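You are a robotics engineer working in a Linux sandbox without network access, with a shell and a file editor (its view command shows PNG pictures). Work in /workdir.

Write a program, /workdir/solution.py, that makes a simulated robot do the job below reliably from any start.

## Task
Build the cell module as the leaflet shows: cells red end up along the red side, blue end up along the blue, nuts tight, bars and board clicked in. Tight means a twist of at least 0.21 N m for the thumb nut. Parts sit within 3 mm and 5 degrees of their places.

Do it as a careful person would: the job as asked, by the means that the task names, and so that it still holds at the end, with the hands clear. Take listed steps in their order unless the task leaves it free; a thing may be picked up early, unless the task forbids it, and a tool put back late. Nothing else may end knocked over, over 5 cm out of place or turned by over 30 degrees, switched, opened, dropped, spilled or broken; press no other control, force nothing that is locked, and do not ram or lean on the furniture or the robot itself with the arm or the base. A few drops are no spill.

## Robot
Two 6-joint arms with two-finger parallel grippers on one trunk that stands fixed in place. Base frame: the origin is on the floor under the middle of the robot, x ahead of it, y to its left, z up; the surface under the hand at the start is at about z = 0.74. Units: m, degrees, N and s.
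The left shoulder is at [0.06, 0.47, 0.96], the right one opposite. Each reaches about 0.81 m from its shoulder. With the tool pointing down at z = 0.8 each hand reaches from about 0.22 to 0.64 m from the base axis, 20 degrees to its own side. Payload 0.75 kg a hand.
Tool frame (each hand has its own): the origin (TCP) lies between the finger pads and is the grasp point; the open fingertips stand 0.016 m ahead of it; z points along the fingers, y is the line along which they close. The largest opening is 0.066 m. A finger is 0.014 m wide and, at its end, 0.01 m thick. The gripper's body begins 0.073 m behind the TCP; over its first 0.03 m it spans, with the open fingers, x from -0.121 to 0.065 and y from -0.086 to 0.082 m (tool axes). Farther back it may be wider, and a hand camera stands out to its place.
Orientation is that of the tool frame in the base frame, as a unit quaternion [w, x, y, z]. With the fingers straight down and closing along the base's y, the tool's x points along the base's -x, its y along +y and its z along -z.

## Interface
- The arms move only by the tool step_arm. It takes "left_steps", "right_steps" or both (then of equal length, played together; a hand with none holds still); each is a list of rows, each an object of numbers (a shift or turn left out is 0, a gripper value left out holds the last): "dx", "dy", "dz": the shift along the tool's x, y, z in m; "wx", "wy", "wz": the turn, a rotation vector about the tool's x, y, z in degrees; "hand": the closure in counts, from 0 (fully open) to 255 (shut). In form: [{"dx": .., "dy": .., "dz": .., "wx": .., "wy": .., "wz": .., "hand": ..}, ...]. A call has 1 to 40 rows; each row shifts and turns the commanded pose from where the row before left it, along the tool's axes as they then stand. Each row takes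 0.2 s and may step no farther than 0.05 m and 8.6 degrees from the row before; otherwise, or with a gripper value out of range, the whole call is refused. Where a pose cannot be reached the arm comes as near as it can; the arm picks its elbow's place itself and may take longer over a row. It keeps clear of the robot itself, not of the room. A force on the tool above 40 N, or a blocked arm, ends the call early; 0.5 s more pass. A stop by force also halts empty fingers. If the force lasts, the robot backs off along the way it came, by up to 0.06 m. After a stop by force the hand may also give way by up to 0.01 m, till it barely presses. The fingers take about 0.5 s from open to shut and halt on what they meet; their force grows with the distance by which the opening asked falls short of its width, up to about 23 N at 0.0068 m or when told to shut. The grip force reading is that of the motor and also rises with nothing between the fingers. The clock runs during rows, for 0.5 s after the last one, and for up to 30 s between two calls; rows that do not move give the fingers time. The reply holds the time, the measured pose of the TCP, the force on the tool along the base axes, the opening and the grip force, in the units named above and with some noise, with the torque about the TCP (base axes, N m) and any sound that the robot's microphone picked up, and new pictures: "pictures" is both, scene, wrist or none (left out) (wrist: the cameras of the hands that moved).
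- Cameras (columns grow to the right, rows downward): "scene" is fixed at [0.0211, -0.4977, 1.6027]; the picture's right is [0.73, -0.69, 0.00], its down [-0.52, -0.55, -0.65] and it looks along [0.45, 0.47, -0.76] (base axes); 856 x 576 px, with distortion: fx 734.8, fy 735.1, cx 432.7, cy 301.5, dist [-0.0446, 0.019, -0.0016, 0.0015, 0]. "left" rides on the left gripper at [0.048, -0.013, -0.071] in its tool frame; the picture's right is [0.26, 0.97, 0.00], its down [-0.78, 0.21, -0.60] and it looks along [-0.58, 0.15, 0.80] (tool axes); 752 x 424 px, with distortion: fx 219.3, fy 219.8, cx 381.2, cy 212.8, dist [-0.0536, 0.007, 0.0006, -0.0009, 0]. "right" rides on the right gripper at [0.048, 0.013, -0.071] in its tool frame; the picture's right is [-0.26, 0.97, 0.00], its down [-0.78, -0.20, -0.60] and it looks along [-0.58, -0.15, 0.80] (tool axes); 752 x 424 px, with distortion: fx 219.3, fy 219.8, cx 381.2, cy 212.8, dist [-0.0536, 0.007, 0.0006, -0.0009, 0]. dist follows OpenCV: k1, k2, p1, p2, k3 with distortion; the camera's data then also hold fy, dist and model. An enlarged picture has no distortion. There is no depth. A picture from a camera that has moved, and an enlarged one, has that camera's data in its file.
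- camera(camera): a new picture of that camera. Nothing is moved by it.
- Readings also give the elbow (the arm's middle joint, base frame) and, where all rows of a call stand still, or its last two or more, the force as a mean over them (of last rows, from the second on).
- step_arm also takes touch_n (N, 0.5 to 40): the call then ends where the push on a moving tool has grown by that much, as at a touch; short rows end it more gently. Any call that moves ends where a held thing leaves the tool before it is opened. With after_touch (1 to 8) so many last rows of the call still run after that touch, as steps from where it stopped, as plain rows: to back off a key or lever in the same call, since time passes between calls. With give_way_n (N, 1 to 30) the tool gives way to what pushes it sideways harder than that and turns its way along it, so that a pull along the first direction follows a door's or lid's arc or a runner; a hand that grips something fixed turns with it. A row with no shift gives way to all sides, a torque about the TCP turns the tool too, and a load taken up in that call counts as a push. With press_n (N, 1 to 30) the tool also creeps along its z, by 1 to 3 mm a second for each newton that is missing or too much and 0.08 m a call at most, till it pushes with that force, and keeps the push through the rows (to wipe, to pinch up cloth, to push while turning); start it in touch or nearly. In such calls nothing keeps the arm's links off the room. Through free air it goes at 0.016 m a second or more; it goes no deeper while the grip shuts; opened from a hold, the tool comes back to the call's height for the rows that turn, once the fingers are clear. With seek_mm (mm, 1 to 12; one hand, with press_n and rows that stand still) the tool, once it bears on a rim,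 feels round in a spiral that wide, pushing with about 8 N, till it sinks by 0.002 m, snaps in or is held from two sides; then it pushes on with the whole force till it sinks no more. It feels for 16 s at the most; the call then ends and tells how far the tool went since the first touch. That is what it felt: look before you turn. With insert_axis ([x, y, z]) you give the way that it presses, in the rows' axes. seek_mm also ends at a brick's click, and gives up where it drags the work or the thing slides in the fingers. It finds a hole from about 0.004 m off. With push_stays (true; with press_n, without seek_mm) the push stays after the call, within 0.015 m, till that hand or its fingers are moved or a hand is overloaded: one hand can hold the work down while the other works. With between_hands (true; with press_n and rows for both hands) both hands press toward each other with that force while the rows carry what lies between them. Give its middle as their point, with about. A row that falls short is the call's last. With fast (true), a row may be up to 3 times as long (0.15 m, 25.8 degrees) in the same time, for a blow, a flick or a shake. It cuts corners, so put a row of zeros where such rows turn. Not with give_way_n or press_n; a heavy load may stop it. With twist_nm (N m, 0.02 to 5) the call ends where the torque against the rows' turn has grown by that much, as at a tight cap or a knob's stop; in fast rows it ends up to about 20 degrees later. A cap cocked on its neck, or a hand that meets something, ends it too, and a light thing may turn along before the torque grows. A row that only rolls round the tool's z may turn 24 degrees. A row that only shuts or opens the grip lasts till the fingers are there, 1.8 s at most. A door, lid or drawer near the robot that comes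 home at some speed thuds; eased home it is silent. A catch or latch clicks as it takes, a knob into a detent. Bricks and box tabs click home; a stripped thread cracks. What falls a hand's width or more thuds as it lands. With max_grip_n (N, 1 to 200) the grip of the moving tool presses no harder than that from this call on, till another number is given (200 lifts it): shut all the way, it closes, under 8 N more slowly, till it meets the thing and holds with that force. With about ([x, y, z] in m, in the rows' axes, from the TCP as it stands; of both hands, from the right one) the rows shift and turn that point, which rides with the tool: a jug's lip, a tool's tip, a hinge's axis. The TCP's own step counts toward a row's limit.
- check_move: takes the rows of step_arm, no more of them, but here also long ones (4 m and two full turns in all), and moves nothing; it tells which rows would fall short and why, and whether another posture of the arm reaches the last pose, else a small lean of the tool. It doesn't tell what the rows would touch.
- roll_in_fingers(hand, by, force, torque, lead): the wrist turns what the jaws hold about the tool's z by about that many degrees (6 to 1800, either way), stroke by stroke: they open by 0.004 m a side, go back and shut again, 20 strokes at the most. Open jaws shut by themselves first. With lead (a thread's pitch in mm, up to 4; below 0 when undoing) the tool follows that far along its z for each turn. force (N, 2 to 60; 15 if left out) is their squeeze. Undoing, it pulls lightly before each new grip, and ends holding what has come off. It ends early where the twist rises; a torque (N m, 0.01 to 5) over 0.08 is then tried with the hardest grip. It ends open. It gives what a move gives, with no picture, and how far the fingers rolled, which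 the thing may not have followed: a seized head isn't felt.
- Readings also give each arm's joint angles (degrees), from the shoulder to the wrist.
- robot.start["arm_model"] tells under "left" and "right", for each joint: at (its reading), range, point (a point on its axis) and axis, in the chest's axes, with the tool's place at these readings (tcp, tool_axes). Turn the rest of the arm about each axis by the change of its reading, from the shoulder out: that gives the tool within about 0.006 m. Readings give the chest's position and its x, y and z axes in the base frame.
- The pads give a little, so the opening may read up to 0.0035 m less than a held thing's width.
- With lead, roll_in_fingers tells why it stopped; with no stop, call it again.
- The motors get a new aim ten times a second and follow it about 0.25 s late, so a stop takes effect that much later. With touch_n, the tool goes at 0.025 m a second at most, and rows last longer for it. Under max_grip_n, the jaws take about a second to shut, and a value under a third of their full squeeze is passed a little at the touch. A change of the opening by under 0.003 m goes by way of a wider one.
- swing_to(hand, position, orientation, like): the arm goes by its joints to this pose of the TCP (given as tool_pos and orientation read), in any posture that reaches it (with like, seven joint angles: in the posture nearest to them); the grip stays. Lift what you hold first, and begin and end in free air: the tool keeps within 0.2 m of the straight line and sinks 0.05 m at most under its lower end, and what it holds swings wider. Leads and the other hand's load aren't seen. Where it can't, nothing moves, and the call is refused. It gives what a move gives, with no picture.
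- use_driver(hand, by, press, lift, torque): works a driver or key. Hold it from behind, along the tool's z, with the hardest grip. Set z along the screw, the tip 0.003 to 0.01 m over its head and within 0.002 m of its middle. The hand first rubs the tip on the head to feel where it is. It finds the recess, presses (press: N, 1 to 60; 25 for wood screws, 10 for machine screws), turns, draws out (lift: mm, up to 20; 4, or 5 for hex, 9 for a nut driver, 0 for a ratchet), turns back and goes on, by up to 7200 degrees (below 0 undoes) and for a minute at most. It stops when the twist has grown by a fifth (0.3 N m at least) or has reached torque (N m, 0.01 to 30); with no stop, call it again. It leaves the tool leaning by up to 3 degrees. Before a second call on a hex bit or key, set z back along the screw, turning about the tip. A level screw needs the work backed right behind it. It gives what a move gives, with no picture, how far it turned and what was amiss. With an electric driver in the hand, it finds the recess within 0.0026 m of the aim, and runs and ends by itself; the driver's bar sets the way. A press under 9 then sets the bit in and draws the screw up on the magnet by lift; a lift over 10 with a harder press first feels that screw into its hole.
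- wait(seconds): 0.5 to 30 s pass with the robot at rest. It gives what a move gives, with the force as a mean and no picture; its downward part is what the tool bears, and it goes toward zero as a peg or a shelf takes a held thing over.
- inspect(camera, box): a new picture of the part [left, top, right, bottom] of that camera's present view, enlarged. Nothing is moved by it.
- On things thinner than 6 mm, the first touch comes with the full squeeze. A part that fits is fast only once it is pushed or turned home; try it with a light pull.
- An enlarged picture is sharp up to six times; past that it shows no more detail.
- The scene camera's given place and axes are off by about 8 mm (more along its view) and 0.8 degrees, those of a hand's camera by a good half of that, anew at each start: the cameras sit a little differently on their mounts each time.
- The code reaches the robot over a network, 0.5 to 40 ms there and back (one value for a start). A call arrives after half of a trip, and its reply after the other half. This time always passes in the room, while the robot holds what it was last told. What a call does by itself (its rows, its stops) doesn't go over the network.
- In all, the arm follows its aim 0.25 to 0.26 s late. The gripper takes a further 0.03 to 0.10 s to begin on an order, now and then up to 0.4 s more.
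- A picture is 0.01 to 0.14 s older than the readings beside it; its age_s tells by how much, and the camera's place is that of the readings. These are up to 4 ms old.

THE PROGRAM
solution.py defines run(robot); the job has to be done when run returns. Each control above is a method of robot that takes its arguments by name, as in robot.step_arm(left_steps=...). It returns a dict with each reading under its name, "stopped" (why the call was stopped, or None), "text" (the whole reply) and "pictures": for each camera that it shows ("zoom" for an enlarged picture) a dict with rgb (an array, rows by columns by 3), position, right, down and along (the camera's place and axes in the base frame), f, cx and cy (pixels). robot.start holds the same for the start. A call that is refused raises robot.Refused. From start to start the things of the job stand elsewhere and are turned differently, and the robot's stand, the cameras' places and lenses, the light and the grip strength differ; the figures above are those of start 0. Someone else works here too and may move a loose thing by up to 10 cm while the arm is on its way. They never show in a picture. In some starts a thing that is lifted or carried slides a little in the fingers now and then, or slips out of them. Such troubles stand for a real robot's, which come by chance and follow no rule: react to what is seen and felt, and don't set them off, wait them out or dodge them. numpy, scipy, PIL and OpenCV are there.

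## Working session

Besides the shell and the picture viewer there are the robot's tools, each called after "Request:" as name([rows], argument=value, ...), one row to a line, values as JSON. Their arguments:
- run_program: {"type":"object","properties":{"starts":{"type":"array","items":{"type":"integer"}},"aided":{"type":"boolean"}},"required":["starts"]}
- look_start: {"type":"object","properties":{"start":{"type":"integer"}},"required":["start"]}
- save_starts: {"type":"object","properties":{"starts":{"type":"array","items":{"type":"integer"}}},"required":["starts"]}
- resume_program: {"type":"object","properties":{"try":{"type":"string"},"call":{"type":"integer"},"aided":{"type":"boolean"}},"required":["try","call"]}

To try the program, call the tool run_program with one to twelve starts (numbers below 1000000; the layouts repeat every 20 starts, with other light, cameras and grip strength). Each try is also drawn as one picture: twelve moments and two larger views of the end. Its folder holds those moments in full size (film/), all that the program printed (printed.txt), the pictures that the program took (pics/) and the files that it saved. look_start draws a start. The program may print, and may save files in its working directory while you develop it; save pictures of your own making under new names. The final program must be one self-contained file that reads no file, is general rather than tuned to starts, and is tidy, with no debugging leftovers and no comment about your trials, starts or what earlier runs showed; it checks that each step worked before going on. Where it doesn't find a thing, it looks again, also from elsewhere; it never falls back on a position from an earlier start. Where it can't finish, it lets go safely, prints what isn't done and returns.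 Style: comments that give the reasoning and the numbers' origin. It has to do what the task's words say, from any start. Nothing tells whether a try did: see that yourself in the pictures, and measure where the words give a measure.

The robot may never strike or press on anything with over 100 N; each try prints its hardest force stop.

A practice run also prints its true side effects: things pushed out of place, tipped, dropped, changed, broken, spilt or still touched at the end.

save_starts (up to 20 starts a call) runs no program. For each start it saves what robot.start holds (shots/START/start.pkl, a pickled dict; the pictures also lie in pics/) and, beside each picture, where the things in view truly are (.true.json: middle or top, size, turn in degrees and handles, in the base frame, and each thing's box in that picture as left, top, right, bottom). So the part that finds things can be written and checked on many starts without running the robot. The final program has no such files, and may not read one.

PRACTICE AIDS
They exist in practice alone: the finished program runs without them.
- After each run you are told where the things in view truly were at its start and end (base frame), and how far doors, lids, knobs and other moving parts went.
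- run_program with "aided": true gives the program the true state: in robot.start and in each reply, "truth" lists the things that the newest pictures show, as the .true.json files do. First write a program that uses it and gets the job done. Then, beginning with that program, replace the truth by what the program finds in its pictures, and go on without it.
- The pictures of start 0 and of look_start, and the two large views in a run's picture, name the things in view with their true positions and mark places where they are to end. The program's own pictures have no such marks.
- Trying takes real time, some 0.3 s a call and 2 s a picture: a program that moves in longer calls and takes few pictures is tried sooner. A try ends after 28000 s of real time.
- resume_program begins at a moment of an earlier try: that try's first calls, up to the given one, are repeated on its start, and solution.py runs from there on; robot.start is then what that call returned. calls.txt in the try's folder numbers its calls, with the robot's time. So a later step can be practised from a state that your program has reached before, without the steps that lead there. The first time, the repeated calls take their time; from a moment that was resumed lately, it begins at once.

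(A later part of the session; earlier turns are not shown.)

View /workdir/v/a.png

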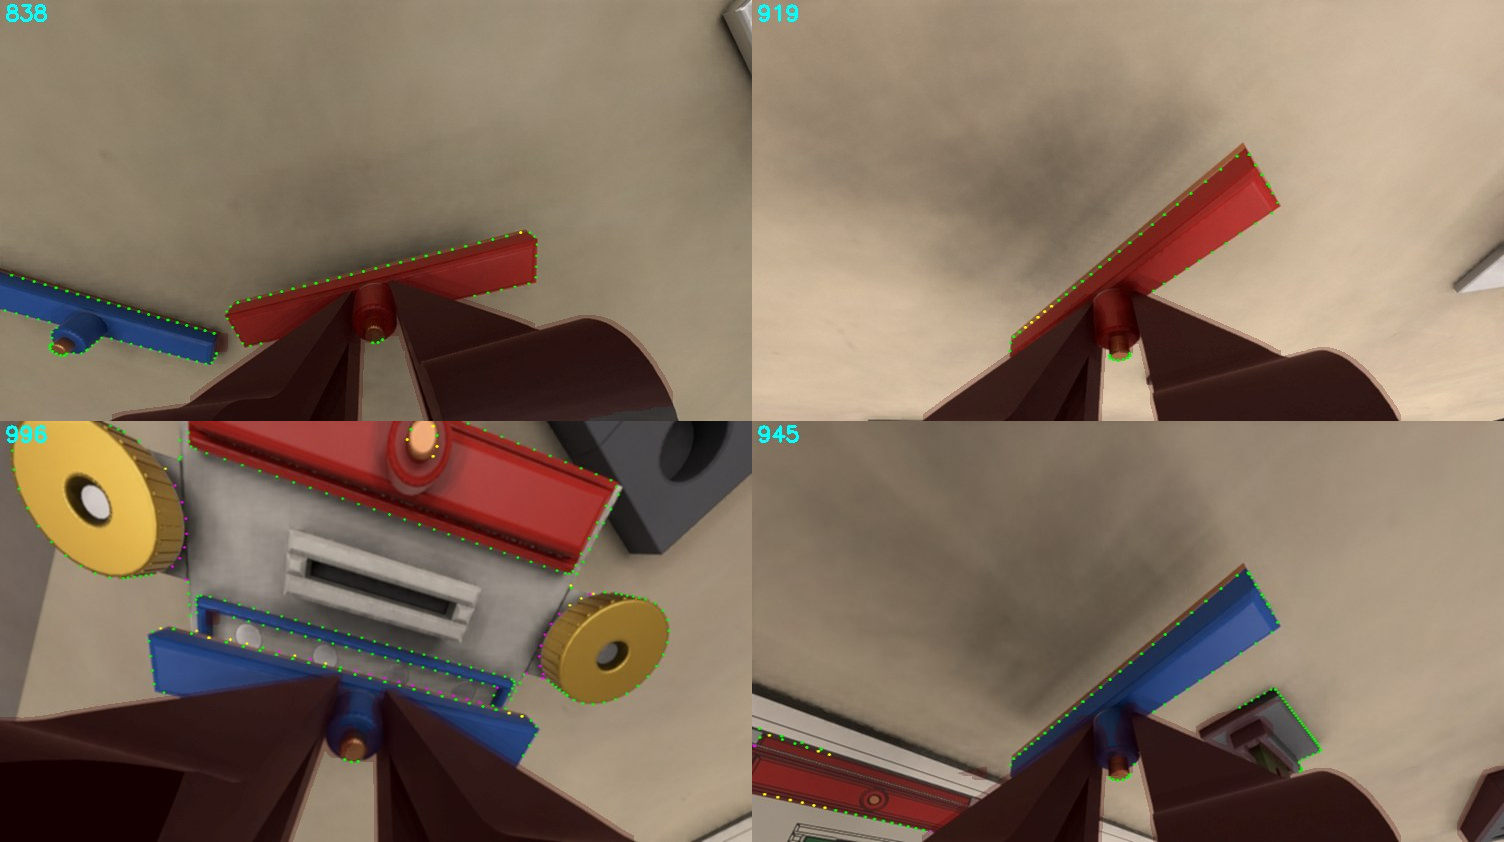

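```bash
cd /workdir; wc -l src/*.py dev/*.py; cat src/p9_job.py
```

```text
    98 src/p1_geom.py
   180 src/p2_shapes.py
   315 src/p3_view.py
    78 src/p4_kin.py
   344 src/p5_map.py
    73 src/p6_eye.py
   296 src/p7_arm.py
   200 src/p8_plan.py
   576 src/p9_job.py
     3 dev/core.py
    20 dev/d1.py
    27 dev/dims.py
    39 dev/dims2.py
     6 dev/ed.py
    13 dev/f1.py
    19 dev/f2.py
    55 dev/fing.py
    94 dev/harness.py
    51 dev/kin.py
     4 dev/lp.py
    20 dev/m2.py
    42 dev/meas.py
    63 dev/mock.py
     6 dev/o.py
    22 dev/q1.py
     9 dev/q2.py
    16 dev/r1.py
    15 dev/r2.py
    11 dev/rs.py
    18 dev/s1.py
    23 dev/s2.py
    15 dev/s3.py
    10 dev/s4.py
    10 dev/s5.py
    16 dev/s6.py
     7 dev/snap.py
     9 dev/t1.py
    16 dev/t2.py
    60 dev/t3.py
    35 dev/t4.py
    23 dev/t5.py
    12 dev/t6.py
    10 dev/t7.py
    16 dev/t8.py
     6 dev/t9.py
    38 dev/tv.py
    18 dev/vis.py
  3037 total


# ---------------------------------------------------------------- the job

# Spots on a hand's own side (x, y), with the camera's distance and the hand's roll for each. The first
# five cover the work area; the others look behind things and out to the table's edges.
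SURVEY = ((0.37, 0.04, 0.36, 0), (0.6, 0.04, 0.36, 30), (0.57, 0.33, 0.35, -45), (0.38, 0.33, 0.36, -100),
          (0.45, 0.14, 0.3, 80))
SEARCH = SURVEY + ((0.28, 0.12, 0.3, -60), (0.3, 0.5, 0.34, 0), (0.55, 0.52, 0.34, 40), (0.7, 0.3, 0.32, 0),
                   (0.68, 0.1, 0.3, -50), (0.5, 0.0, 0.28, -90), (0.5, 0.25, 0.28, 100))
# In mm: the top's upper face over the table, the height over it at which a nut meets the thread, and its pitch.
DECK, THREAD, LEAD = 80.9, 8, 1.25
# A stroke of three quarters of a turn: the jaws then shut across any offset that the last stroke
# had along them, so the nut stays on the wrist's axis and the module isn't walked over the table.
STROKE = 270 * DEG
# In N m. The task asks for 0.21 at the nut, and the wrist's reading includes up to 0.15 of friction.
# A weak grip may slip on the nut before TIGHT is read; a reading that stays over FIRM then has to do.
TIGHT, FIRM = 0.4, 0.3
CLICKING = ("red bar", "blue bar", "board")
# What a stop on the table adds to a route's cost.
DETOUR = 3


class Seat:
    """A part's place in the module: its pose on the holder, how far below its rim that lies (both
    given in mm), and the push in N that takes it home."""

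    def __init__(self, kind, place, depth, force, rest=np.eye(4)):
        self.kind, self.local, self.rest = kind, shift(*np.array(place) * MM) @ rest, rest
        self.depth, self.force, self.part = depth * MM, force, None


def leaflet_steps():
    """The leaflet's steps, in order; the seats within one step may be filled in any order."""
    return {
        "cooling strip": [Seat("strip", (0, 0, 6), 14, 4)],
        "cells, red end up": [Seat("cell", (x, -SOCKETS_Y, 6), 14, 4) for x in SOCKETS_X],
        "cells, blue end up": [Seat("cell", (x, SOCKETS_Y, 6), 14, 4, FLIP) for x in SOCKETS_X],
        "top holder": [Seat("top", (0, 0, 68), 21, 6)],
        "nuts": [Seat("nut", (s * STUDS_X, 0, DECK + THREAD), 7.5, 4) for s in SIDES],
        "bars": [Seat("red bar", (0, -FRAMES_Y, DECK), 4.8, 18), Seat("blue bar", (0, FRAMES_Y, DECK), 4.8, 18)],
        "board": [Seat("board", (0, 0, 89), 10, 18)],
    }


class Job:
    def __init__(self, robot):
        self.robot, self.world, self.steps = robot, Map(), leaflet_steps()
        self.arms = [Arm(robot, self.world, side) for side in ("left", "right")]
        self.arms[0].other, self.arms[1].other = self.arms[::-1]
        self.to_do, self.clues, self.shunned, self.missing = list(self.steps), [], [], 0

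    @property
    def holder(self):
        if self.world.lacks("holder"):
            raise Trouble("the black holder isn't to be seen")
        return self.world.parts("holder")[0]

    def loose(self, kind):
        return [part for part in self.world.parts(kind) if part.parent is None]

    def filled(self, kinds):
        return [seat for step in self.steps.values() for seat in step if seat.part and seat.kind in kinds]

    def snaps(self):
        return sum(arm.snaps for arm in self.arms)

    def note(self, *words):
        pass

    def show(self, view):
        pass

    # ------------------------------------------------------------ looking

    def look(self, arm):
        return self.world.study(arm.view(), fallen=True)

    def look_at(self, arm, spot, distance, roll):
        """Bring a camera over a spot on the table, if the arm can. Returns whether it did."""
        tool = arm.viewpoint(np.array([*spot[:2], TABLE]), distance, roll * arm.outward * DEG)
        if tool is not None:
            arm.travel(tool, 0, hand=None if arm.held else WIDEST)
        return tool is not None

    def nearest_arm(self, spot):
        return self.arms[int(spot[1] < 0)]

    def survey(self):
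        """Each hand maps its half of the table, which also calibrates its arm and camera."""
        for arm in self.arms[::-1]:
            for n, (x, y, distance, roll) in enumerate(SURVEY):
                if self.look_at(arm, (x, arm.outward * y), distance, roll):
                    view = arm.view()
                    if n in (0, 3):
                        arm.find_mount(view)
                    self.world.study(view)

    def lacking(self):
        return sum(self.world.lacks(kind) for kind in SHAPES if kind != "leaflet")

    def search(self):
        """Look for what the map lacks: first where it was last known to be, then all over the table."""
        views = [(self.nearest_arm(spot), spot, 0.33, roll) for spot in self.clues for roll in (0, 80, -80)]
        arms = self.arms if self.clues and self.clues[0][1] > 0 else self.arms[::-1]
        for places in (SEARCH[:len(SURVEY)], SEARCH[len(SURVEY):]):
            views += [(arm, (x, arm.outward * y), distance, roll) for arm in arms for x, y, distance, roll in places]
        self.clues = []
        for arm, spot, distance, roll in views:
            if self.lacking() and self.look_at(arm, spot, distance, roll):
                self.look(arm)
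        self.missing = self.lacking()
        self.note("searched", [kind for kind in SHAPES if self.world.lacks(kind)])

    def watch(self, arm):
        """Look at the held part and at what lies under it. If it doesn't show where it was, it has
        slid in the fingers, so it is sought farther afield. Returns the view."""
        view = arm.view()
        if arm.held not in self.world.study(view, fallen=True):
            self.loosen_held(arm, 5 * MM, 10 * DEG)
            self.world.locate(view, arm.held)
            self.note("slid?", gap(arm.held.local, inv(arm.grasp.local)))
        return view

    def check_module(self, arm):
        """Unless the last picture showed the module where the map has it, find it anew from above."""
        bodies = [self.holder] + [seat.part for seat in self.filled(["top"])]
        verdicts = [self.world.verdicts.get(part) for part in bodies]
        members = [part for part, verdict in self.world.verdicts.items() if verdict == THERE and part.parent in bodies]
        if THERE in verdicts or len(members) > 2 * (GONE in verdicts):
            return
        for slide, roll in itertools.product((0.008, 0.025, 0.06), (0, 70)):
            if self.look_at(arm, self.holder.middle, 0.36, roll) and self.world.seek(arm.view(), bodies[-1], slide):
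                self.look(arm)
                break
        raise Trouble("the module wasn't where it had been seen")

    # ------------------------------------------------------------ taking and leaving

    def approach(self, arm, part, way, opening):
        """Look at a part before the hand comes nearer: it may have been moved, or another put beside it."""
        where = part.middle
        self.look(arm)
        if part not in self.world.parts():
            self.clues.append(where)
            raise Trouble(f"the {part.kind} was no longer where it had been seen")
        if not clearance(Solid(hand_shape(round(opening / MM) - 4), part.pose @ way), self.world.solids(but=[part])):
            raise Trouble(f"there was no room for the fingers beside the {part.kind}")

    def take(self, arm, part, station, grasp):
        tool = station.best(arm, grasp)[1]
        opening, way = grasp.opening(tool, station.where, True), inv(part.pose) @ tool
        arm.travel(tool, 0.11, hand=WIDEST)
        self.approach(arm, part, way, opening)
        arm.descend(part.pose @ way, 0.036, 0.11, hand=opening)
        self.approach(arm, part, way, opening)
        arm.descend(part.pose @ way, 0.008, 0.036, pace=0.008)
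        arm.descend(part.pose @ way, 0, 0.008, pace=0.004)
        self.close_on(arm, part, grasp, opening)
        arm.descend(arm.tool.pose, 0.03, 0, pace=0.008)
        self.watch(arm)

    def close_on(self, arm, part, grasp, opening):
        """The jaws centre the part and square it up; along the pads it stays where it was."""
        ideal, pinch = inv(grasp.local), shift(*grasp.pinch)
        off = min((gap(inv(arm.tool.pose) @ part.pose @ same @ pinch, ideal @ pinch) for same in alike(part.kind)),
                  key=norm)
        arm.grip(0)
        self.note("took", part.kind, off, arm.opening)
        if not arm.grips(grasp.width):
            arm.grip(opening)
            raise Trouble(f"the {part.kind} wasn't between the fingers")
        arm.held, arm.grasp = part, grasp
        local = nudged(ideal @ pinch, off * (1, 0, 1, 0, 1, 0)) @ inv(pinch)
        self.world.attach(part, arm.tool, local, np.zeros((6, 6)))
        self.loosen_held(arm, 1.2 * MM, 2.5 * DEG)

    def loosen_held(self, arm, slide, pivot):
        """A held part can slide along the pads and pivot between them; it gives little in other ways."""
        lever = carry(arm.held.local[:3, 3] - PINCH)
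        twist = 0.8 if arm.held.kind.endswith("bar") else 0.15
        doubt = spread(slide, 0.15 * slide, slide, 0.15 * pivot, pivot, twist * pivot)
        self.world.loosen(arm.held, lever @ doubt @ lever.T)

    def let_go(self, arm, parent, where, doubt):
        """Leave the held part at a pose in the parent's frame."""
        arm.relax()
        part, arm.held = arm.held, None
        arm.grip(arm.grasp.width + 5.5 * MM)
        self.world.attach(part, parent, where, doubt)
        return part

    def set_down(self, arm, station):
        part = arm.held
        where = station.best(arm, arm.grasp)[1] @ inv(arm.grasp.local)
        arm.travel(where @ inv(part.local), 0.075)
        self.loosen_held(arm, MM, 2 * DEG)
        if not self.world.bare(self.watch(arm), Solid(part.shape, where)):
            self.shunned.append(where[:3, 3])
            raise Trouble(f"something lay where the {part.kind} was to be put down")
        arm.descend(where @ inv(part.local), 6 * MM, 0.075)
        arm.sink(where @ inv(part.local), 2)
        where[:2, 3] += (part.middle - apply(where, part.shape.middle))[:2]
        self.let_go(arm, None, where, flat_doubt(2 * MM, 2 * DEG))
        arm.descend(arm.tool.pose, 0.035, 0, pace=0.008)
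        self.look(arm)

    def hand_over(self, giver, grasp, offer, way):
        """Turn a part over: the other hand takes it from another side."""
        taker, part = giver.other, giver.held
        way, opening = giver.grasp.local @ way, min(grasp.width + 0.012, WIDEST)
        giver.travel(offer, 0)
        self.loosen_held(giver, MM, 2 * DEG)
        self.watch(giver)
        taker.parked = False
        taker.swing(part.pose @ way @ shift(z=-STANDOFF), hand=WIDEST)
        giver.offering = True
        try:
            for back in (0.04, 0.01):
                view = taker.view()
                self.world.locate(view, part)
                self.show(view)
                taker.glide(part.pose @ way @ shift(z=-back), pace=0.008, hand=opening)
            taker.glide(part.pose @ way, pace=0.004)
            self.close_on(taker, part, grasp, opening)
        finally:
            # Whichever hand is left without the part draws back, before the other moves.
            giver.offering, idle = False, giver if taker.held else taker
            idle.held = None
            idle.grip(idle.opening + 0.009)
            idle.glide(idle.tool.pose @ shift(z=-0.05), pace=0.01, free=False)
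            idle.park()

    def insert(self, arm, seat, station):
        """Steer the held part into its seat by sight; where it lands on the rim, lift it and aim anew."""
        part, local = arm.held, inv(self.holder.pose) @ station.best(arm, arm.grasp)[1] @ inv(arm.grasp.local)

        def aim(y=0.0):
            return self.holder.pose @ shift(y=y) @ local @ inv(part.local)
< truncated lines 301-347 >
        def pinch():
            return apply(self.holder.pose, (seat.local[0, 3], 0, 0.095))

        arm = min(self.arms, key=lambda arm: norm((pinch() - arm.chain.foot()[:3, 3])[:2]))
        away = (pinch() - arm.chain.foot()[:3, 3]) * (1, 1, 0)
        # An upright hand reaches 0.59 m at the studs' height, and works well up to 0.02 m short of that.
        if norm(away) < 0.578:
            return
        for tilt in np.arange(8, 41, 4) * DEG:
            way = hand_pose((0, 0, 0), np.arctan2(away[1], away[0]), tilt) @ shift(*-PINCH)
            if arm.strain(shift(*pinch()) @ way) < 1:
                break
        arm.travel(shift(*pinch()) @ way, 0.06, hand=0.045)
        self.look(arm)
        arm.descend(shift(*pinch()) @ way, 0, 0.06, pace=0.008)
        arm.grip(0)
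        pull = -(norm(away) - 0.565) * unit(away)
        arm.glide(shift(*pull) @ arm.tool.pose, pace=0.003, free=False)
        self.holder.correct(np.r_[pull, 0, 0, 0])
        self.loosen_module(pinch(), 2 * MM, 0.3 * DEG * norm(pull) / MM)
        self.note("drawn", arm.opening, pull)
        arm.relax()
        arm.grip(0.045)
        arm.descend(arm.tool.pose, 0.09, 0)
        self.look(arm)

    def slack(self, nut):
        """How far a nut still stands over the top."""
        return nut.local[2, 3] - DECK * MM

    def screw(self, seat, leave=None):
        """Turn a nut down till it leaves no more than so much slack or, without that, till it is tight."""
        self.draw_near(seat)
        nut, grasp = seat.part, grasps("nut")[0]
        cost, arm, _ = choose(self.arms, [Station("nut", nut.pose, [], seating=True)], grasp)
        if cost == np.inf:
            raise Trouble("no hand can stand upright over a nut")

        def over(spot, wrist):
            # 3 mm higher than on the table, so that the fingertips clear the bars' frames.
            tool = shift(*spot[:2], nut.pose[2, 3] + 3 * MM) @ grasp.local
            return tool @ pose(rz(wrist - arm.solve(tool)[5]))

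        # The camera tells the nut's height best with the top in the same picture.
        inward = self.holder.pose @ seat.local @ pose(rz(np.pi * (seat.local[0, 3] > 0))) @ grasp.local
        inward, opening = np.clip(arm.solve(inward)[5], -STROKE / 2, STROKE / 2), grasp.width + 0.012
        arm.travel(over(nut.middle, inward), 0.04, hand=opening)
        self.look(arm)
        self.check_module(arm)
        arm.descend(over(nut.middle, inward), 0.012, 0.04, pace=0.008)
        anchor = None
        for _ in range(16):
            self.look(arm)
            self.note("slack", self.slack(nut) / MM, self.holder.pose[:3, 3], yaw_of(self.holder.pose) / DEG)
            if leave is not None and self.slack(nut) < leave:
                return
            arm.roll(-STROKE / 2 - arm.chain.q[5], 22 * DEG)
            spot = nut.middle if anchor is None else (arm.chain.tool_at(anchor) @ arm.tool.local)[:3, 3]
            base = over(spot, -STROKE / 2)
            arm.descend(base, 0, arm.height_over(base), pace=0.004)
            arm.grip(0)
            anchor = arm.chain.q if anchor is None else anchor
            self.note("grip", arm.opening, gap(arm.tool.pose, base))
            if not arm.grips(grasp.width):
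                arm.grip(opening)
                raise Trouble("the nut wasn't between the fingers")
            begin = arm.chain.q[5]
            tight = self.stroke(arm, base, near=self.slack(nut) < 2 * MM and leave is None)
            nut.correct(np.r_[0, 0, -LEAD * MM * (arm.chain.q[5] - begin) / (2 * np.pi), 0, 0, 0])
            self.world.loosen(nut, spread(0, 0, 0.5 * MM, 0, 0, 0))
            self.loosen_module(nut.pose[:3, 3], MM, (4 if tight else 1) * DEG)
            arm.relax()
            arm.grip(opening)
            arm.descend(arm.tool.pose, 0.013, 0, pace=0.006)
            arm.roll(inward - arm.chain.q[5], 22 * DEG)
            if tight:
                self.look(arm)
                self.note("done", self.slack(nut) / MM, self.holder.pose[:3, 3], yaw_of(self.holder.pose) / DEG)
                # The camera tells the slack to about a millimetre.
                if self.slack(nut) < 2 * MM:
                    return
                raise Trouble("a nut jammed on its way down")
        raise Trouble("a nut wouldn't run down")

    def stroke(self, arm, base, near):
        """Turn the gripped nut by one stroke. While it runs free, that goes in one sweep, under a light
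        push that starts the thread; after that in short steps, reading the twist. Returns whether it is tight."""
        if not near:
            arm.push(base, 3)
            if not arm.roll(STROKE, 15 * DEG, 0.15):
                return False
        height, firm = arm.height_over(base), 0
        while arm.chain.q[5] < STROKE / 2:
            arm.roll((8 if arm.twist() < 0.18 else 3) * DEG, 4.1 * DEG)
            self.note("  ", arm.chain.q[5] / DEG, arm.twist())
            firm += arm.twist() > FIRM
            # Pads that slip on the nut also let the hand sink, and it must stay over the bars' frames.
            sunk = height - arm.height_over(base) > 2.5 * MM
            if arm.twist() > TIGHT or firm > 20 or sunk:
                self.note("firm", firm, height, arm.height_over(base))
                return arm.twist() > TIGHT or firm > 2
        return False

    # ------------------------------------------------------------ routes

    def target(self, seat):
        solids = self.world.solids(but=[arm.held for arm in self.arms])
        return Station(seat.kind, self.holder.pose @ seat.local, solids, seat.depth + 0.012, seating=True)

    def spots(self, part, rest):
        """Free poses in the middle of the table at which a part can be left for a better grasp."""
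        others = [p for p in self.world.parts() if p is not part]
        yaws = (0,) if part.kind in ROUND else np.arange(0, 360 // len(alike(part.kind)), 30) * DEG
        for x, y in itertools.product(np.arange(0.34, 0.57, 0.03), np.arange(-0.36, 0.37, 0.03)):
            room = min(p.distance(np.array([[x, y, TABLE + 0.01]]))[0] for p in others)
            room = min([room] + [np.hypot(x - spot[0], y - spot[1]) - 0.03 for spot in self.shunned])
            if room > np.abs(apply(rest, part.shape.points)[:, :2]).max() + 0.03:
                yield from (pose(rz(yaw), (x, y, TABLE)) @ rest for yaw in yaws)

    def by_way_of_table(self, part, seat, target, arms, before=(), only=None):
        """Cost, arm, grasp and spot of the best way to the seat with a stop on the table, for these arms
        and the stations that they serve first."""
        others, best = self.world.solids(but=[part]), (np.inf, None, None, None)
        # The board can't stand by itself.
        spots = [Station(part.kind, where, others) for where in self.spots(part, seat.rest) if part.kind != "board"]
        listed = [(least(arms, [*before, spot], only) + least(self.arms, [spot, target]), spot) for spot in spots]
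        for bound, spot in sorted(listed, key=first)[:30]:
            if bound + DETOUR < best[0] - 1:
                cost, arm, grasp = choose(arms, [*before, spot], only)
                cost += choose(self.arms, [spot, target])[0] + DETOUR
                best = min(best, (cost, arm, grasp, spot), key=first)
        return best

    def takings(self, taker, target):
        """The grasps with which a hand may take a part over, with the cost from there on, best first."""
        ideal, listed = choose(self.arms, [target])[0], []
        for grasp in grasps(target.kind):
            if (target.where @ grasp.local)[2, 2] < -0.8:
                by_table = np.inf if target.kind == "board" else ideal + DETOUR + 1
                listed.append((grasp.cost + min(target.best(taker, grasp)[0], by_table), grasp))
        return [entry for entry in sorted(listed, key=first) if entry[0] < np.inf]

    def by_way_of_hands(self, source, target, giver):
        """Cost, arm and grasp of the best way to take up a part that the other hand has to take over."""
        best, takings = (np.inf, None, None), self.takings(giver.other, target)
        for bound, _, grasp in sorted(choices([giver], [source], None), key=first):
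            if takings and bound + takings[0][0] + 2 * DETOUR < best[0]:
                onward = next((cost for cost, taking in takings if passes(grasp, taking)), np.inf)
                best = min(best, (grasp.cost + source.best(giver, grasp)[0] + onward + 2 * DETOUR, giver, grasp), key=first)
        return best

    def fetch(self, seat):
        """Take up the loose part that is the easiest to bring to this seat."""
        if seat.kind == "nut":
            self.draw_near(seat)
        target = self.target(seat)
        sources = {part: Station(part.kind, part.pose, self.world.solids(but=[part]), picking=True)
                   for part in self.loose(seat.kind)}
        parts = sorted(sources, key=lambda part: least(self.arms, [sources[part]]))
        ready = [part for part in parts if part.pose[:3, 2] @ target.where[:3, 2] > 0.9]
        nearest = sorted(parts, key=lambda part: least(self.arms, [sources[part], target]))
        routes = [choose(self.arms, [sources[part], target]) + (part,) for part in nearest[:3]]
        if ready and min(map(first, routes)) > choose(self.arms, [target])[0] + DETOUR + 2:
            routes.append(self.by_way_of_table(ready[0], seat, target, self.arms, [sources[ready[0]]])[:3] + (ready[0],))
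        for part in [part for part in parts if part not in ready][:3]:
            routes += [self.by_way_of_hands(sources[part], target, arm) + (part,) for arm in self.arms]
        cost, arm, grasp, part = min(routes, key=first, default=(np.inf, None, None, None))
        if cost == np.inf:
            raise Trouble(f"no {seat.kind} lies where a hand can take it")
        self.note("fetch", seat.kind, arm.side, grasp.tilt, "cost", cost, part.middle)
        self.take(arm, part, sources[part], grasp)

    def deliver(self, arm, seat):
        """Bring the held part one leg nearer to its seat."""
        target, detour = self.target(seat), (np.inf,)
        cost = choose([arm], [target], arm.grasp)[0]
        if cost > choose(self.arms, [target])[0] + DETOUR and (target.where @ arm.grasp.local)[2, 2] < -0.5:
            detour = self.by_way_of_table(arm.held, seat, target, [arm], only=arm.grasp)
        self.note("deliver", arm.side, arm.grasp.tilt, cost, detour[0])
        if detour[0] < cost:
            return self.set_down(arm, detour[3])
        if cost < np.inf:
            return self.insert(arm, seat, target)
        for _, grasp in self.takings(arm.other, target):
            cost, offer, way = meeting(arm, grasp) if passes(arm.grasp, grasp) else (np.inf, None, None)
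            if cost < np.inf:
                return self.hand_over(arm, grasp, offer, way)
        raise Trouble(f"there is no way to bring the {seat.kind} to its seat")

    # ------------------------------------------------------------ the whole of it

    def recover(self):
        """After a trouble: forget what has fallen from a hand, and lift the hands clear."""
        for arm in self.arms:
            if arm.held:
                arm.grip(0)
                if arm.empty():
                    self.clues.append(arm.held.middle)
                    self.world.remove(arm.held)
                    arm.held = None
            arm.rise()

    def persist(self, action, *arguments, tries=5):
        """Do something, and after a trouble recover and do it again."""
        for attempt in range(tries):
            try:
                if attempt:
                    self.recover()
                return action(*arguments)
            except (Trouble, self.robot.Refused) as trouble:
                self.note("TROUBLE", trouble)
                last = trouble
        raise Trouble(str(last))

    def advance(self, seat):
        holding = [arm for arm in self.arms if arm.held]
        if holding:
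            return self.deliver(holding[0], seat)
        self.missing = min(self.missing, self.lacking())
        if self.lacking() > self.missing or not self.loose(seat.kind):
            self.search()
        self.fetch(seat)

    def fill(self, seat):
        """A part takes five legs at the most; the others are for one that slips out on the way."""
        for _ in range(20):
            if seat.part:
                return
            self.mark()
            self.persist(self.advance, seat)
        raise Trouble(f"the {seat.kind} didn't get to its seat")

    def mark(self):
        pass

    def click_in(self, seat):
        """Each of these parts has to have snapped once more than it has popped. Where the count is
        short, they are taken out and put in again, the latest first."""
        self.fill(seat)
        filled = self.filled(CLICKING)
        for suspect in [seat] * 2 + filled[::-1]:
            if self.snaps() < len(filled):
                self.world.rebase(suspect.part, None)
                suspect.part = None
                self.fill(suspect)
        if self.snaps() < len(filled):
            raise Trouble(f"the {seat.kind} wouldn't stay clicked in")

    def fasten(self, one, other):
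        """One nut alone would tip the top up at the far stud, so the first is left a turn short till the
        second is tight. Tightening either adds to the load on both; the last pass proves it."""
        for seat, leave in ((one, 1.3 * MM), (other, None), (one, None), (other, None)):
            self.fill(seat)
            self.mark()
            self.persist(self.screw, seat, leave)

    def build(self):
        self.persist(self.survey)
        while self.to_do:
            seats = self.steps[self.to_do[0]]
            if seats[0].kind == "nut":
                self.fasten(*seats)
            for seat in seats:
                (self.click_in if seat.kind in CLICKING else self.fill)(seat)
            self.to_do.pop(0)

    def put_away(self):
        """Leave on the table whatever a hand still holds, and take both hands out of the way."""
        self.recover()
        for arm in self.arms:
            if arm.held:
                others = self.world.solids(but=[arm.held])
                spots = [Station(arm.held.kind, where, others) for rest, _, _ in RESTS[arm.held.kind]
                         for where in self.spots(arm.held, rest)]
                spots.sort(key=lambda spot: least([arm], [spot], arm.grasp))
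                spot = next((spot for spot in spots if spot.best(arm, arm.grasp)[0] < np.inf), None)
                if spot:
                    self.set_down(arm, spot)
        for arm in self.arms:
            arm.park()


def run(robot):
    job = Job(robot)
    for stage in (job.build, functools.partial(job.persist, job.put_away)):
        try:
            stage()
        except Trouble as trouble:
            print(f"Stopped: {trouble}.")
    print("Not done: " + "; ".join(job.to_do) + "." if job.to_do else "The module is built.")
```

```bash
cd /workdir; sed -n 218,272p src/p9_job.py; cat src/p7_arm.py
```

```text
        try:
            for back in (0.04, 0.01):
                view = taker.view()
                self.world.locate(view, part)
                self.show(view)
                taker.glide(part.pose @ way @ shift(z=-back), pace=0.008, hand=opening)
            taker.glide(part.pose @ way, pace=0.004)
            self.close_on(taker, part, grasp, opening)
        finally:
            # Whichever hand is left without the part draws back, before the other moves.
            giver.offering, idle = False, giver if taker.held else taker
            idle.held = None
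            idle.grip(idle.opening + 0.009)
            idle.glide(idle.tool.pose @ shift(z=-0.05), pace=0.01, free=False)
            idle.park()

    def insert(self, arm, seat, station):
        """Steer the held part into its seat by sight; where it lands on the rim, lift it and aim anew."""
        part, local = arm.held, inv(self.holder.pose) @ station.best(arm, arm.grasp)[1] @ inv(arm.grasp.local)

        def aim(y=0.0):
            return self.holder.pose @ shift(y=y) @ local @ inv(part.local)

        def misfit():
            return both(self.holder.pose[:3, :3].T) @ gap(part.pose @ inv(seat.rest), self.holder.pose @ local @ inv(seat.rest))

        # A cell passes the ledge of the cooling strip's pad 3 mm out from its socket.
        aside = 3 * MM * np.sign(seat.local[1, 3]) if seat.kind == "cell" else 0
        high, low = 0.075 if seat.kind == "cell" else seat.depth + 0.04, seat.depth + 0.014
        arm.travel(aim(aside), high)
        self.loosen_held(arm, MM, 2 * DEG)
        self.watch(arm)
        self.check_module(arm)
        arm.descend(aim(aside), low, high)
        for _ in range(8):
            self.watch(arm)
            arm.descend(aim(), seat.depth + 6 * MM, low, pace=0.004)
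            self.note("above", misfit())
            self.misfit = misfit
            snaps = arm.snaps
            height = arm.sink(aim(), seat.force, seat.depth)
            self.misfit = None
            self.note("sunk", misfit(), arm.snaps - snaps)
            if arm.snaps > snaps:
                break
            arm.relax()
            self.world.loosen(self.holder, flat_doubt(MM, 0.7 * DEG))
            self.loosen_held(arm, 0.7 * MM, 2 * DEG)
            self.watch(arm)
            self.note("seen", misfit())
            if misfit()[2] < 3 * MM and seat.kind not in CLICKING:
                break
            arm.descend(aim(), low + 0.01, height, pace=0.004)
            arm.descend(aim(), low, low + 0.01, pace=0.004)
        else:


# ---------------------------------------------------------------- moving an arm

# The TCP's height for long moves: a cell in the fingers then clears the finished module by 0.02 m.
TRAVEL = TABLE + 0.21
# The part of a hand camera's picture that looks between and past the fingers.
BOX = [150, 0, 610, 259]


class Trouble(Exception):
    """A step didn't go as planned; the caller may try again."""


def blend(a, b, t):
    return nudged(a, t * gap(b, a))


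def hand_pose(place, azimuth, tilt=0.0, roll=0.0):
    """The tool pointing down at a place, its tip swung out towards the azimuth by the tilt."""
    return pose(rz(azimuth) @ ry(-tilt) @ DOWN @ rz(roll), place)


def lowest(tools):
    """How far down the hand and a cell in its fingers reach, for each tool pose."""
    return (tools[..., 2, :3] @ np.array(HAND_BODY + [(0, 0, 0.065)]).T).min(-1) + tools[..., 2, 3]


def counts(width):
    return int(np.clip(round(255 * (1 - width / WIDEST)), 0, 255))


class Arm(Limb):
    """Moves the true tool, allowing for the arm's errors and for its joints' friction."""

    # A moving joint trails its command by a bias and a friction band. These first guesses come
    # from stepping each joint to and fro; every move then refines them.
    BIAS = np.array([0, -0.4, -0.1, 0, 0.15, -0.05]) * DEG
    BAND = np.array([0.15, 0.7, 0.55, 0.25, 0.3, 0.28]) * DEG
    # N m per radian, from the torque that the readings show for a joint's lag.
    STIFFNESS = np.array([43, 265, 227, 10, 37, 10.4])
    # Joint ranges from arm_model with a reserve; the elbow is kept off its stretch, where it is vague.
    LOWEST = np.array([-165, -95, 26, -160, 12, -165]) * DEG
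    HIGHEST = np.array([165, 68.5, 170, 160, 121, 165]) * DEG

    def __init__(self, robot, world, side):
        super().__init__(robot.start, world, side)
        self.robot, self.reply = robot, robot.start
        self.command, self.astray = pose_in(robot.start, side), True
        self.friction = np.c_[self.BIAS, self.BAND]
        self.friction_doubt = np.tile(spread(0.3 * DEG, 0.1 * DEG), (6, 1, 1))
        self.heading = np.zeros(6)
        self.held, self.grasp, self.parked, self.snaps = None, None, False, 0

    def strain(self, tools):
        """For true tool poses, a cost that grows as the elbow nears its stretch and the other joints
        their limits; inf beyond them."""
        q = angles(inv(self.chain.foot()) @ tools) - self.chain.errors[:6]
        room = np.minimum(q - self.LOWEST, self.HIGHEST - q) / DEG
        cost = np.square(np.maximum(1 - room / [20, 12, 25, 40, 20, 20], 0)) @ [1, 1, 3, 2, 2, 1]
        return np.where((room > 0).all(-1), cost + 0.1 * q[..., 5] ** 2, np.inf)

    def solve(self, tool):
        q = self.chain.angles_for(tool @ inv(self.tool.local))
        if q is None:
            raise Trouble(f"the {self.side} arm can't reach a pose on its way")
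        return q

    def commanded(self):
        q = angles(shift(*-self.shoulder) @ self.command)
        return self.chain.q if np.isnan(q).any() else q

    def listen(self, reply):
        """A catch snaps as it takes and pops as it comes undone; the count tells how many hold."""
        heard = " ".join(re.findall(r"heard:.*", reply["text"]))
        self.snaps += heard.count("snap") - heard.count("pop")
        return reply

    def hear(self, reply):
        self.reply = self.listen(reply)
        for arm in (self, self.other):
            arm.opening = reply[arm.side + "_grip_width"]
            arm.follow(pose_in(reply, arm.side))
        return reply

    def lose_command(self):
        """After a stop, or a call that steers itself, the command is only known to be near the tool."""
        self.command = pose_in(self.reply, self.side)
        self.astray = "pose is now the measured one" not in self.reply["text"]
        self.heading[:] = 0

    def send(self, commands, hand=None):
        """Play a list of joint commands as rows."""
        rows = []
        for q in commands:
            target = shift(*self.shoulder) @ frames(q)[-1]
            step = gap(target, self.command)
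            # A row may go 0.05 m and 8.6 degrees.
            for left in range(int(max(norm(step[:3]) / 0.048, norm(step[3:]) / (8.3 * DEG))) + 1, 0, -1):
                then = blend(self.command, target, 1 / left)
                row = gap(inv(self.command) @ then, np.eye(4)) / [1, 1, 1, DEG, DEG, DEG]
                rows.append(dict(zip(("dx", "dy", "dz", "wx", "wy", "wz"), row.tolist())))
                self.command = then
        if hand is not None:
            rows[0]["hand"] = counts(hand)
        for k in range(0, len(rows), 40):
            self.hear(self.robot.step_arm(**{self.side + "_steps": rows[k:k + 40]}))
            if self.reply["stopped"]:
                self.lose_command()
                raise Trouble(f"the {self.side} arm was stopped: {self.reply['stopped']}")
            if self.held and self.empty():
                raise Trouble(f"the {self.held.kind} slipped out of the {self.side} hand")

    def trace(self, path, hand=None, free=True):
        """Go through joint readings, leading each joint by its friction in the way that it turns."""
        begin = before = self.chain.q
        lead, commands = self.commanded() - before, []
        for q in path:
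            turning = np.abs(q - before) > 0.04 * DEG
            self.heading = np.where(turning, np.sign(q - before), self.heading)
            lead = np.where(turning, self.friction[:, 0] + self.friction[:, 1] * self.heading, lead)
            before = np.where(turning, q, before)
            commands.append(before + lead)
        self.send(commands, hand)
        if free:
            self.learn_friction(np.abs(before - begin) > 0, norm(before - begin))

    def learn_friction(self, turned, travel):
        trail = self.commanded() - self.chain.q
        self.friction_doubt[:, 0, 0] += (0.05 * DEG) ** 2 + (0.005 * travel) ** 2
        for j in np.flatnonzero(turned):
            row, doubt = np.array([1, self.heading[j]]), self.friction_doubt[j]
            gain = doubt @ row / (row @ doubt @ row + (0.15 * DEG) ** 2)
            self.friction[j] += gain * np.clip(trail[j] - row @ self.friction[j], -DEG, DEG)
            doubt -= np.outer(gain, row @ doubt)

    @staticmethod
    def eased(step, pace):
        """Fractions of a way at pace metres (or 200 times as many degrees) a row, slow at both ends."""
        rows = int(1.25 * max(norm(step[:3]) / pace, norm(step[3:]) / (200 * pace * DEG))) + 1
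        speed = np.minimum(np.minimum(np.arange(rows), np.arange(rows)[::-1]) + 1, 3)
        return np.cumsum(speed) / speed.sum()

    def glide(self, target, pace=0.015, hand=None, free=True):
        """A straight move of the true tool."""
        here = self.tool.pose
        self.trace([self.solve(blend(here, target, t)) for t in self.eased(gap(target, here), pace)], hand, free)

    def regain_command(self):
        """swing_to is the one call that sets the command outright; it needs free air."""
        if self.astray:
            here = self.reply
            self.command = pose_in(here, self.side)
            self.hear(self.robot.swing_to(hand=self.side, position=here[self.side + "_tool_pos"],
                                          orientation=here[self.side + "_orientation"],
                                          like=here[self.side + "_joint angles"]))
            self.astray = False

    def swing(self, target, hand=None):
        """A long move by the joints, which neither dips below its ends nor bulges towards the leaflet."""
        self.regain_command()
        begin, end = self.chain.q, self.solve(target)
        swept = max(np.abs(end - begin).max(), norm(gap(target, self.tool.pose)[3:]))
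        floor = min(lowest(self.tool.pose), lowest(target), TABLE + 0.16)
        front = max(self.tool.pose[0, 3], target[0, 3], 0.62)
        path = []
        for t in self.eased(np.r_[0.5 * norm((end - begin)[:3]), 0, 0, swept], 0.035):
            q = begin + t * (end - begin)
            tool = self.chain.tool_at(q)
            kept = self.chain.angles_for(shift(min(front - tool[0, 3], 0), 0, max(floor - lowest(tool), 0)) @ tool)
            path.append(q if kept is None or t > 0.999 else kept)
        self.trace(path, hand)

    def lifted(self, tool, rise):
        """The pose so much higher, its tip swung outwards as far as reaching it takes."""
        tool = shift(z=rise) @ tool
        sideways = unit(np.cross(tool[:3, 3] - self.shoulder, UP))
        for swung in np.arange(0, 40, 2) * DEG:
            for back in (0, 0.02, 0.04) if swung > 30 * DEG else (0,):
                there = nudged(tool, np.r_[back * np.cross(sideways, UP), swung * sideways])
                if self.strain(there) < np.inf:
                    return there
        return tool

    def rise(self):
        if self.tool.pose[2, 3] < TRAVEL - 0.02:
            if self.astray:
                self.glide(self.lifted(self.tool.pose, 0.035), pace=0.008, free=False)
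                self.regain_command()
            self.descend(self.tool.pose, TRAVEL - self.tool.pose[2, 3], 0, pace=0.02)

    def descend(self, base, to, start, pace=0.012, hand=None):
        """Go straight down or up over a pose, between two heights above it."""
        shares = self.eased(np.r_[to - start, np.zeros(5)], pace)
        offset = gap(self.tool.pose, self.lifted(base, start))
        self.trace([self.solve(nudged(self.lifted(base, start + t * (to - start)), offset * max(1 - 2 * t, 0)))
                    for t in shares], hand)

    def travel(self, base, to, hand=None):
        """Over everything on the table to a height above a pose."""
        self.other.park()
        self.rise()
        top = max(TRAVEL - base[2, 3], to)
        self.parked = False
        self.swing(self.lifted(base, top), hand)
        if top > to:
            self.descend(base, to, top, pace=0.02)

    def park(self):
        if not self.parked:
            self.rise()
            self.swing(hand_pose((0.27, 0.42 * self.outward, TABLE + 0.28), -0.2 * self.outward))
            self.parked = True

    def grip(self, width):
        self.hear(self.robot.step_arm(**{self.side + "_steps": [{"hand": counts(width)}]}))
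        if self.reply["stopped"]:
            self.lose_command()

    def grips(self, width):
        """The pads give, so the opening reads about 1 mm less than what lies between them."""
        return abs(self.opening - width + MM) < 3 * MM

    def empty(self):
        return self.opening < 2 * MM

    def step_note(self, goal):
        pass

    def height_over(self, base):
        return self.tool.pose[2, 3] - base[2, 3]

    def push(self, base, force):
        """Press the fingertips straight down, over a pose. The joints are springs, so each is
        commanded on by its share of the torque; a lower pose alone would also shove sideways."""
        links = [self.chain.foot() @ m for m in frames(self.chain.q + self.chain.offsets(self.chain.q))]
        give = -force * jacobian(links, apply(self.tool.pose, PINCH))[2] / self.STIFFNESS
        self.heading = np.where(np.abs(give) > 0.1 * DEG, np.sign(give), self.heading)
        lead = self.friction[:, 0] + self.friction[:, 1] * self.heading
        end = self.solve(shift(z=self.height_over(base)) @ base) + lead + give
        self.send(np.linspace(self.commanded(), end, 2 + int(force / 2.5))[1:])

    def relax(self):
        """Take the tension out of the joints, so that the hand stays put when the fingers open."""
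        self.heading[:] = 0
        self.send([self.chain.q + self.friction[:, 0]])

    def sink(self, base, force, rim=0.0):
        """Lower the tool towards a pose in short steps, till something snaps in, or it bears on something
        and a push takes it no farther; nothing is expected above the rim. The force reading is mostly
        friction, so the touch is told by the tool's falling behind. Returns its height over the pose."""
        goal, snaps = self.height_over(base), self.snaps
        for _ in range(30):
            goal -= 3 * MM
            self.trace([self.solve(shift(z=goal) @ base)], free=goal > rim + 3 * MM)
            height = self.height_over(base)
            self.step_note(goal)
            if height - goal > 3 * MM:
                for share in np.linspace(0, force, 2 + force // 7)[1:]:
                    if self.snaps <= snaps and self.height_over(base) > height - 2.5 * MM:
                        self.push(base, share)
                goal = self.height_over(base)
                if goal > height - 2.5 * MM:
                    break
            if self.snaps > snaps or height < -8 * MM:
                break
        return self.height_over(base)

    def roll(self, angle, pace, twist=None):
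        """Turn the wrist alone, at pace a row, till the torque against it has grown by twist.
        Returns whether it was stopped."""
        count = int(abs(angle) / pace) + 1
        rows = [{"wz": angle / count / DEG}] * count
        for k in range(0, count, 40):
            self.hear(self.robot.step_arm(**{self.side + "_steps": rows[k:k + 40]}, **{"twist_nm": twist} if twist else {}))
            if self.reply["stopped"]:
                self.lose_command()
                return True
            self.command = self.command @ pose(rz(angle / count * len(rows[k:k + 40])))
        return False

    def twist(self):
        """The torque that the wrist's motor puts out, clockwise as the tool looks."""
        return -np.dot(self.reply[self.side + "_ft_torque"], pose_in(self.reply, self.side)[:3, 2])

    def view(self):
        return self.view_of(self.listen(self.robot.inspect(camera=self.side, box=BOX))["pictures"]["zoom"])

    def viewpoint(self, spot, distance, roll):
        """The least tilted tool pose from which the camera has the spot in the middle of what it sees
        past the fingers, or None."""
        back = shift(*-apply(self.mount, distance * unit(np.array([0, -0.42, 1]))))
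        for tilt in np.arange(-10, 50, 5) * DEG:
            tool = hand_pose(spot, np.arctan2(*(spot - self.shoulder)[1::-1]), tilt, roll) @ back
            if self.strain(tool) < 1.2:
                return tool
```

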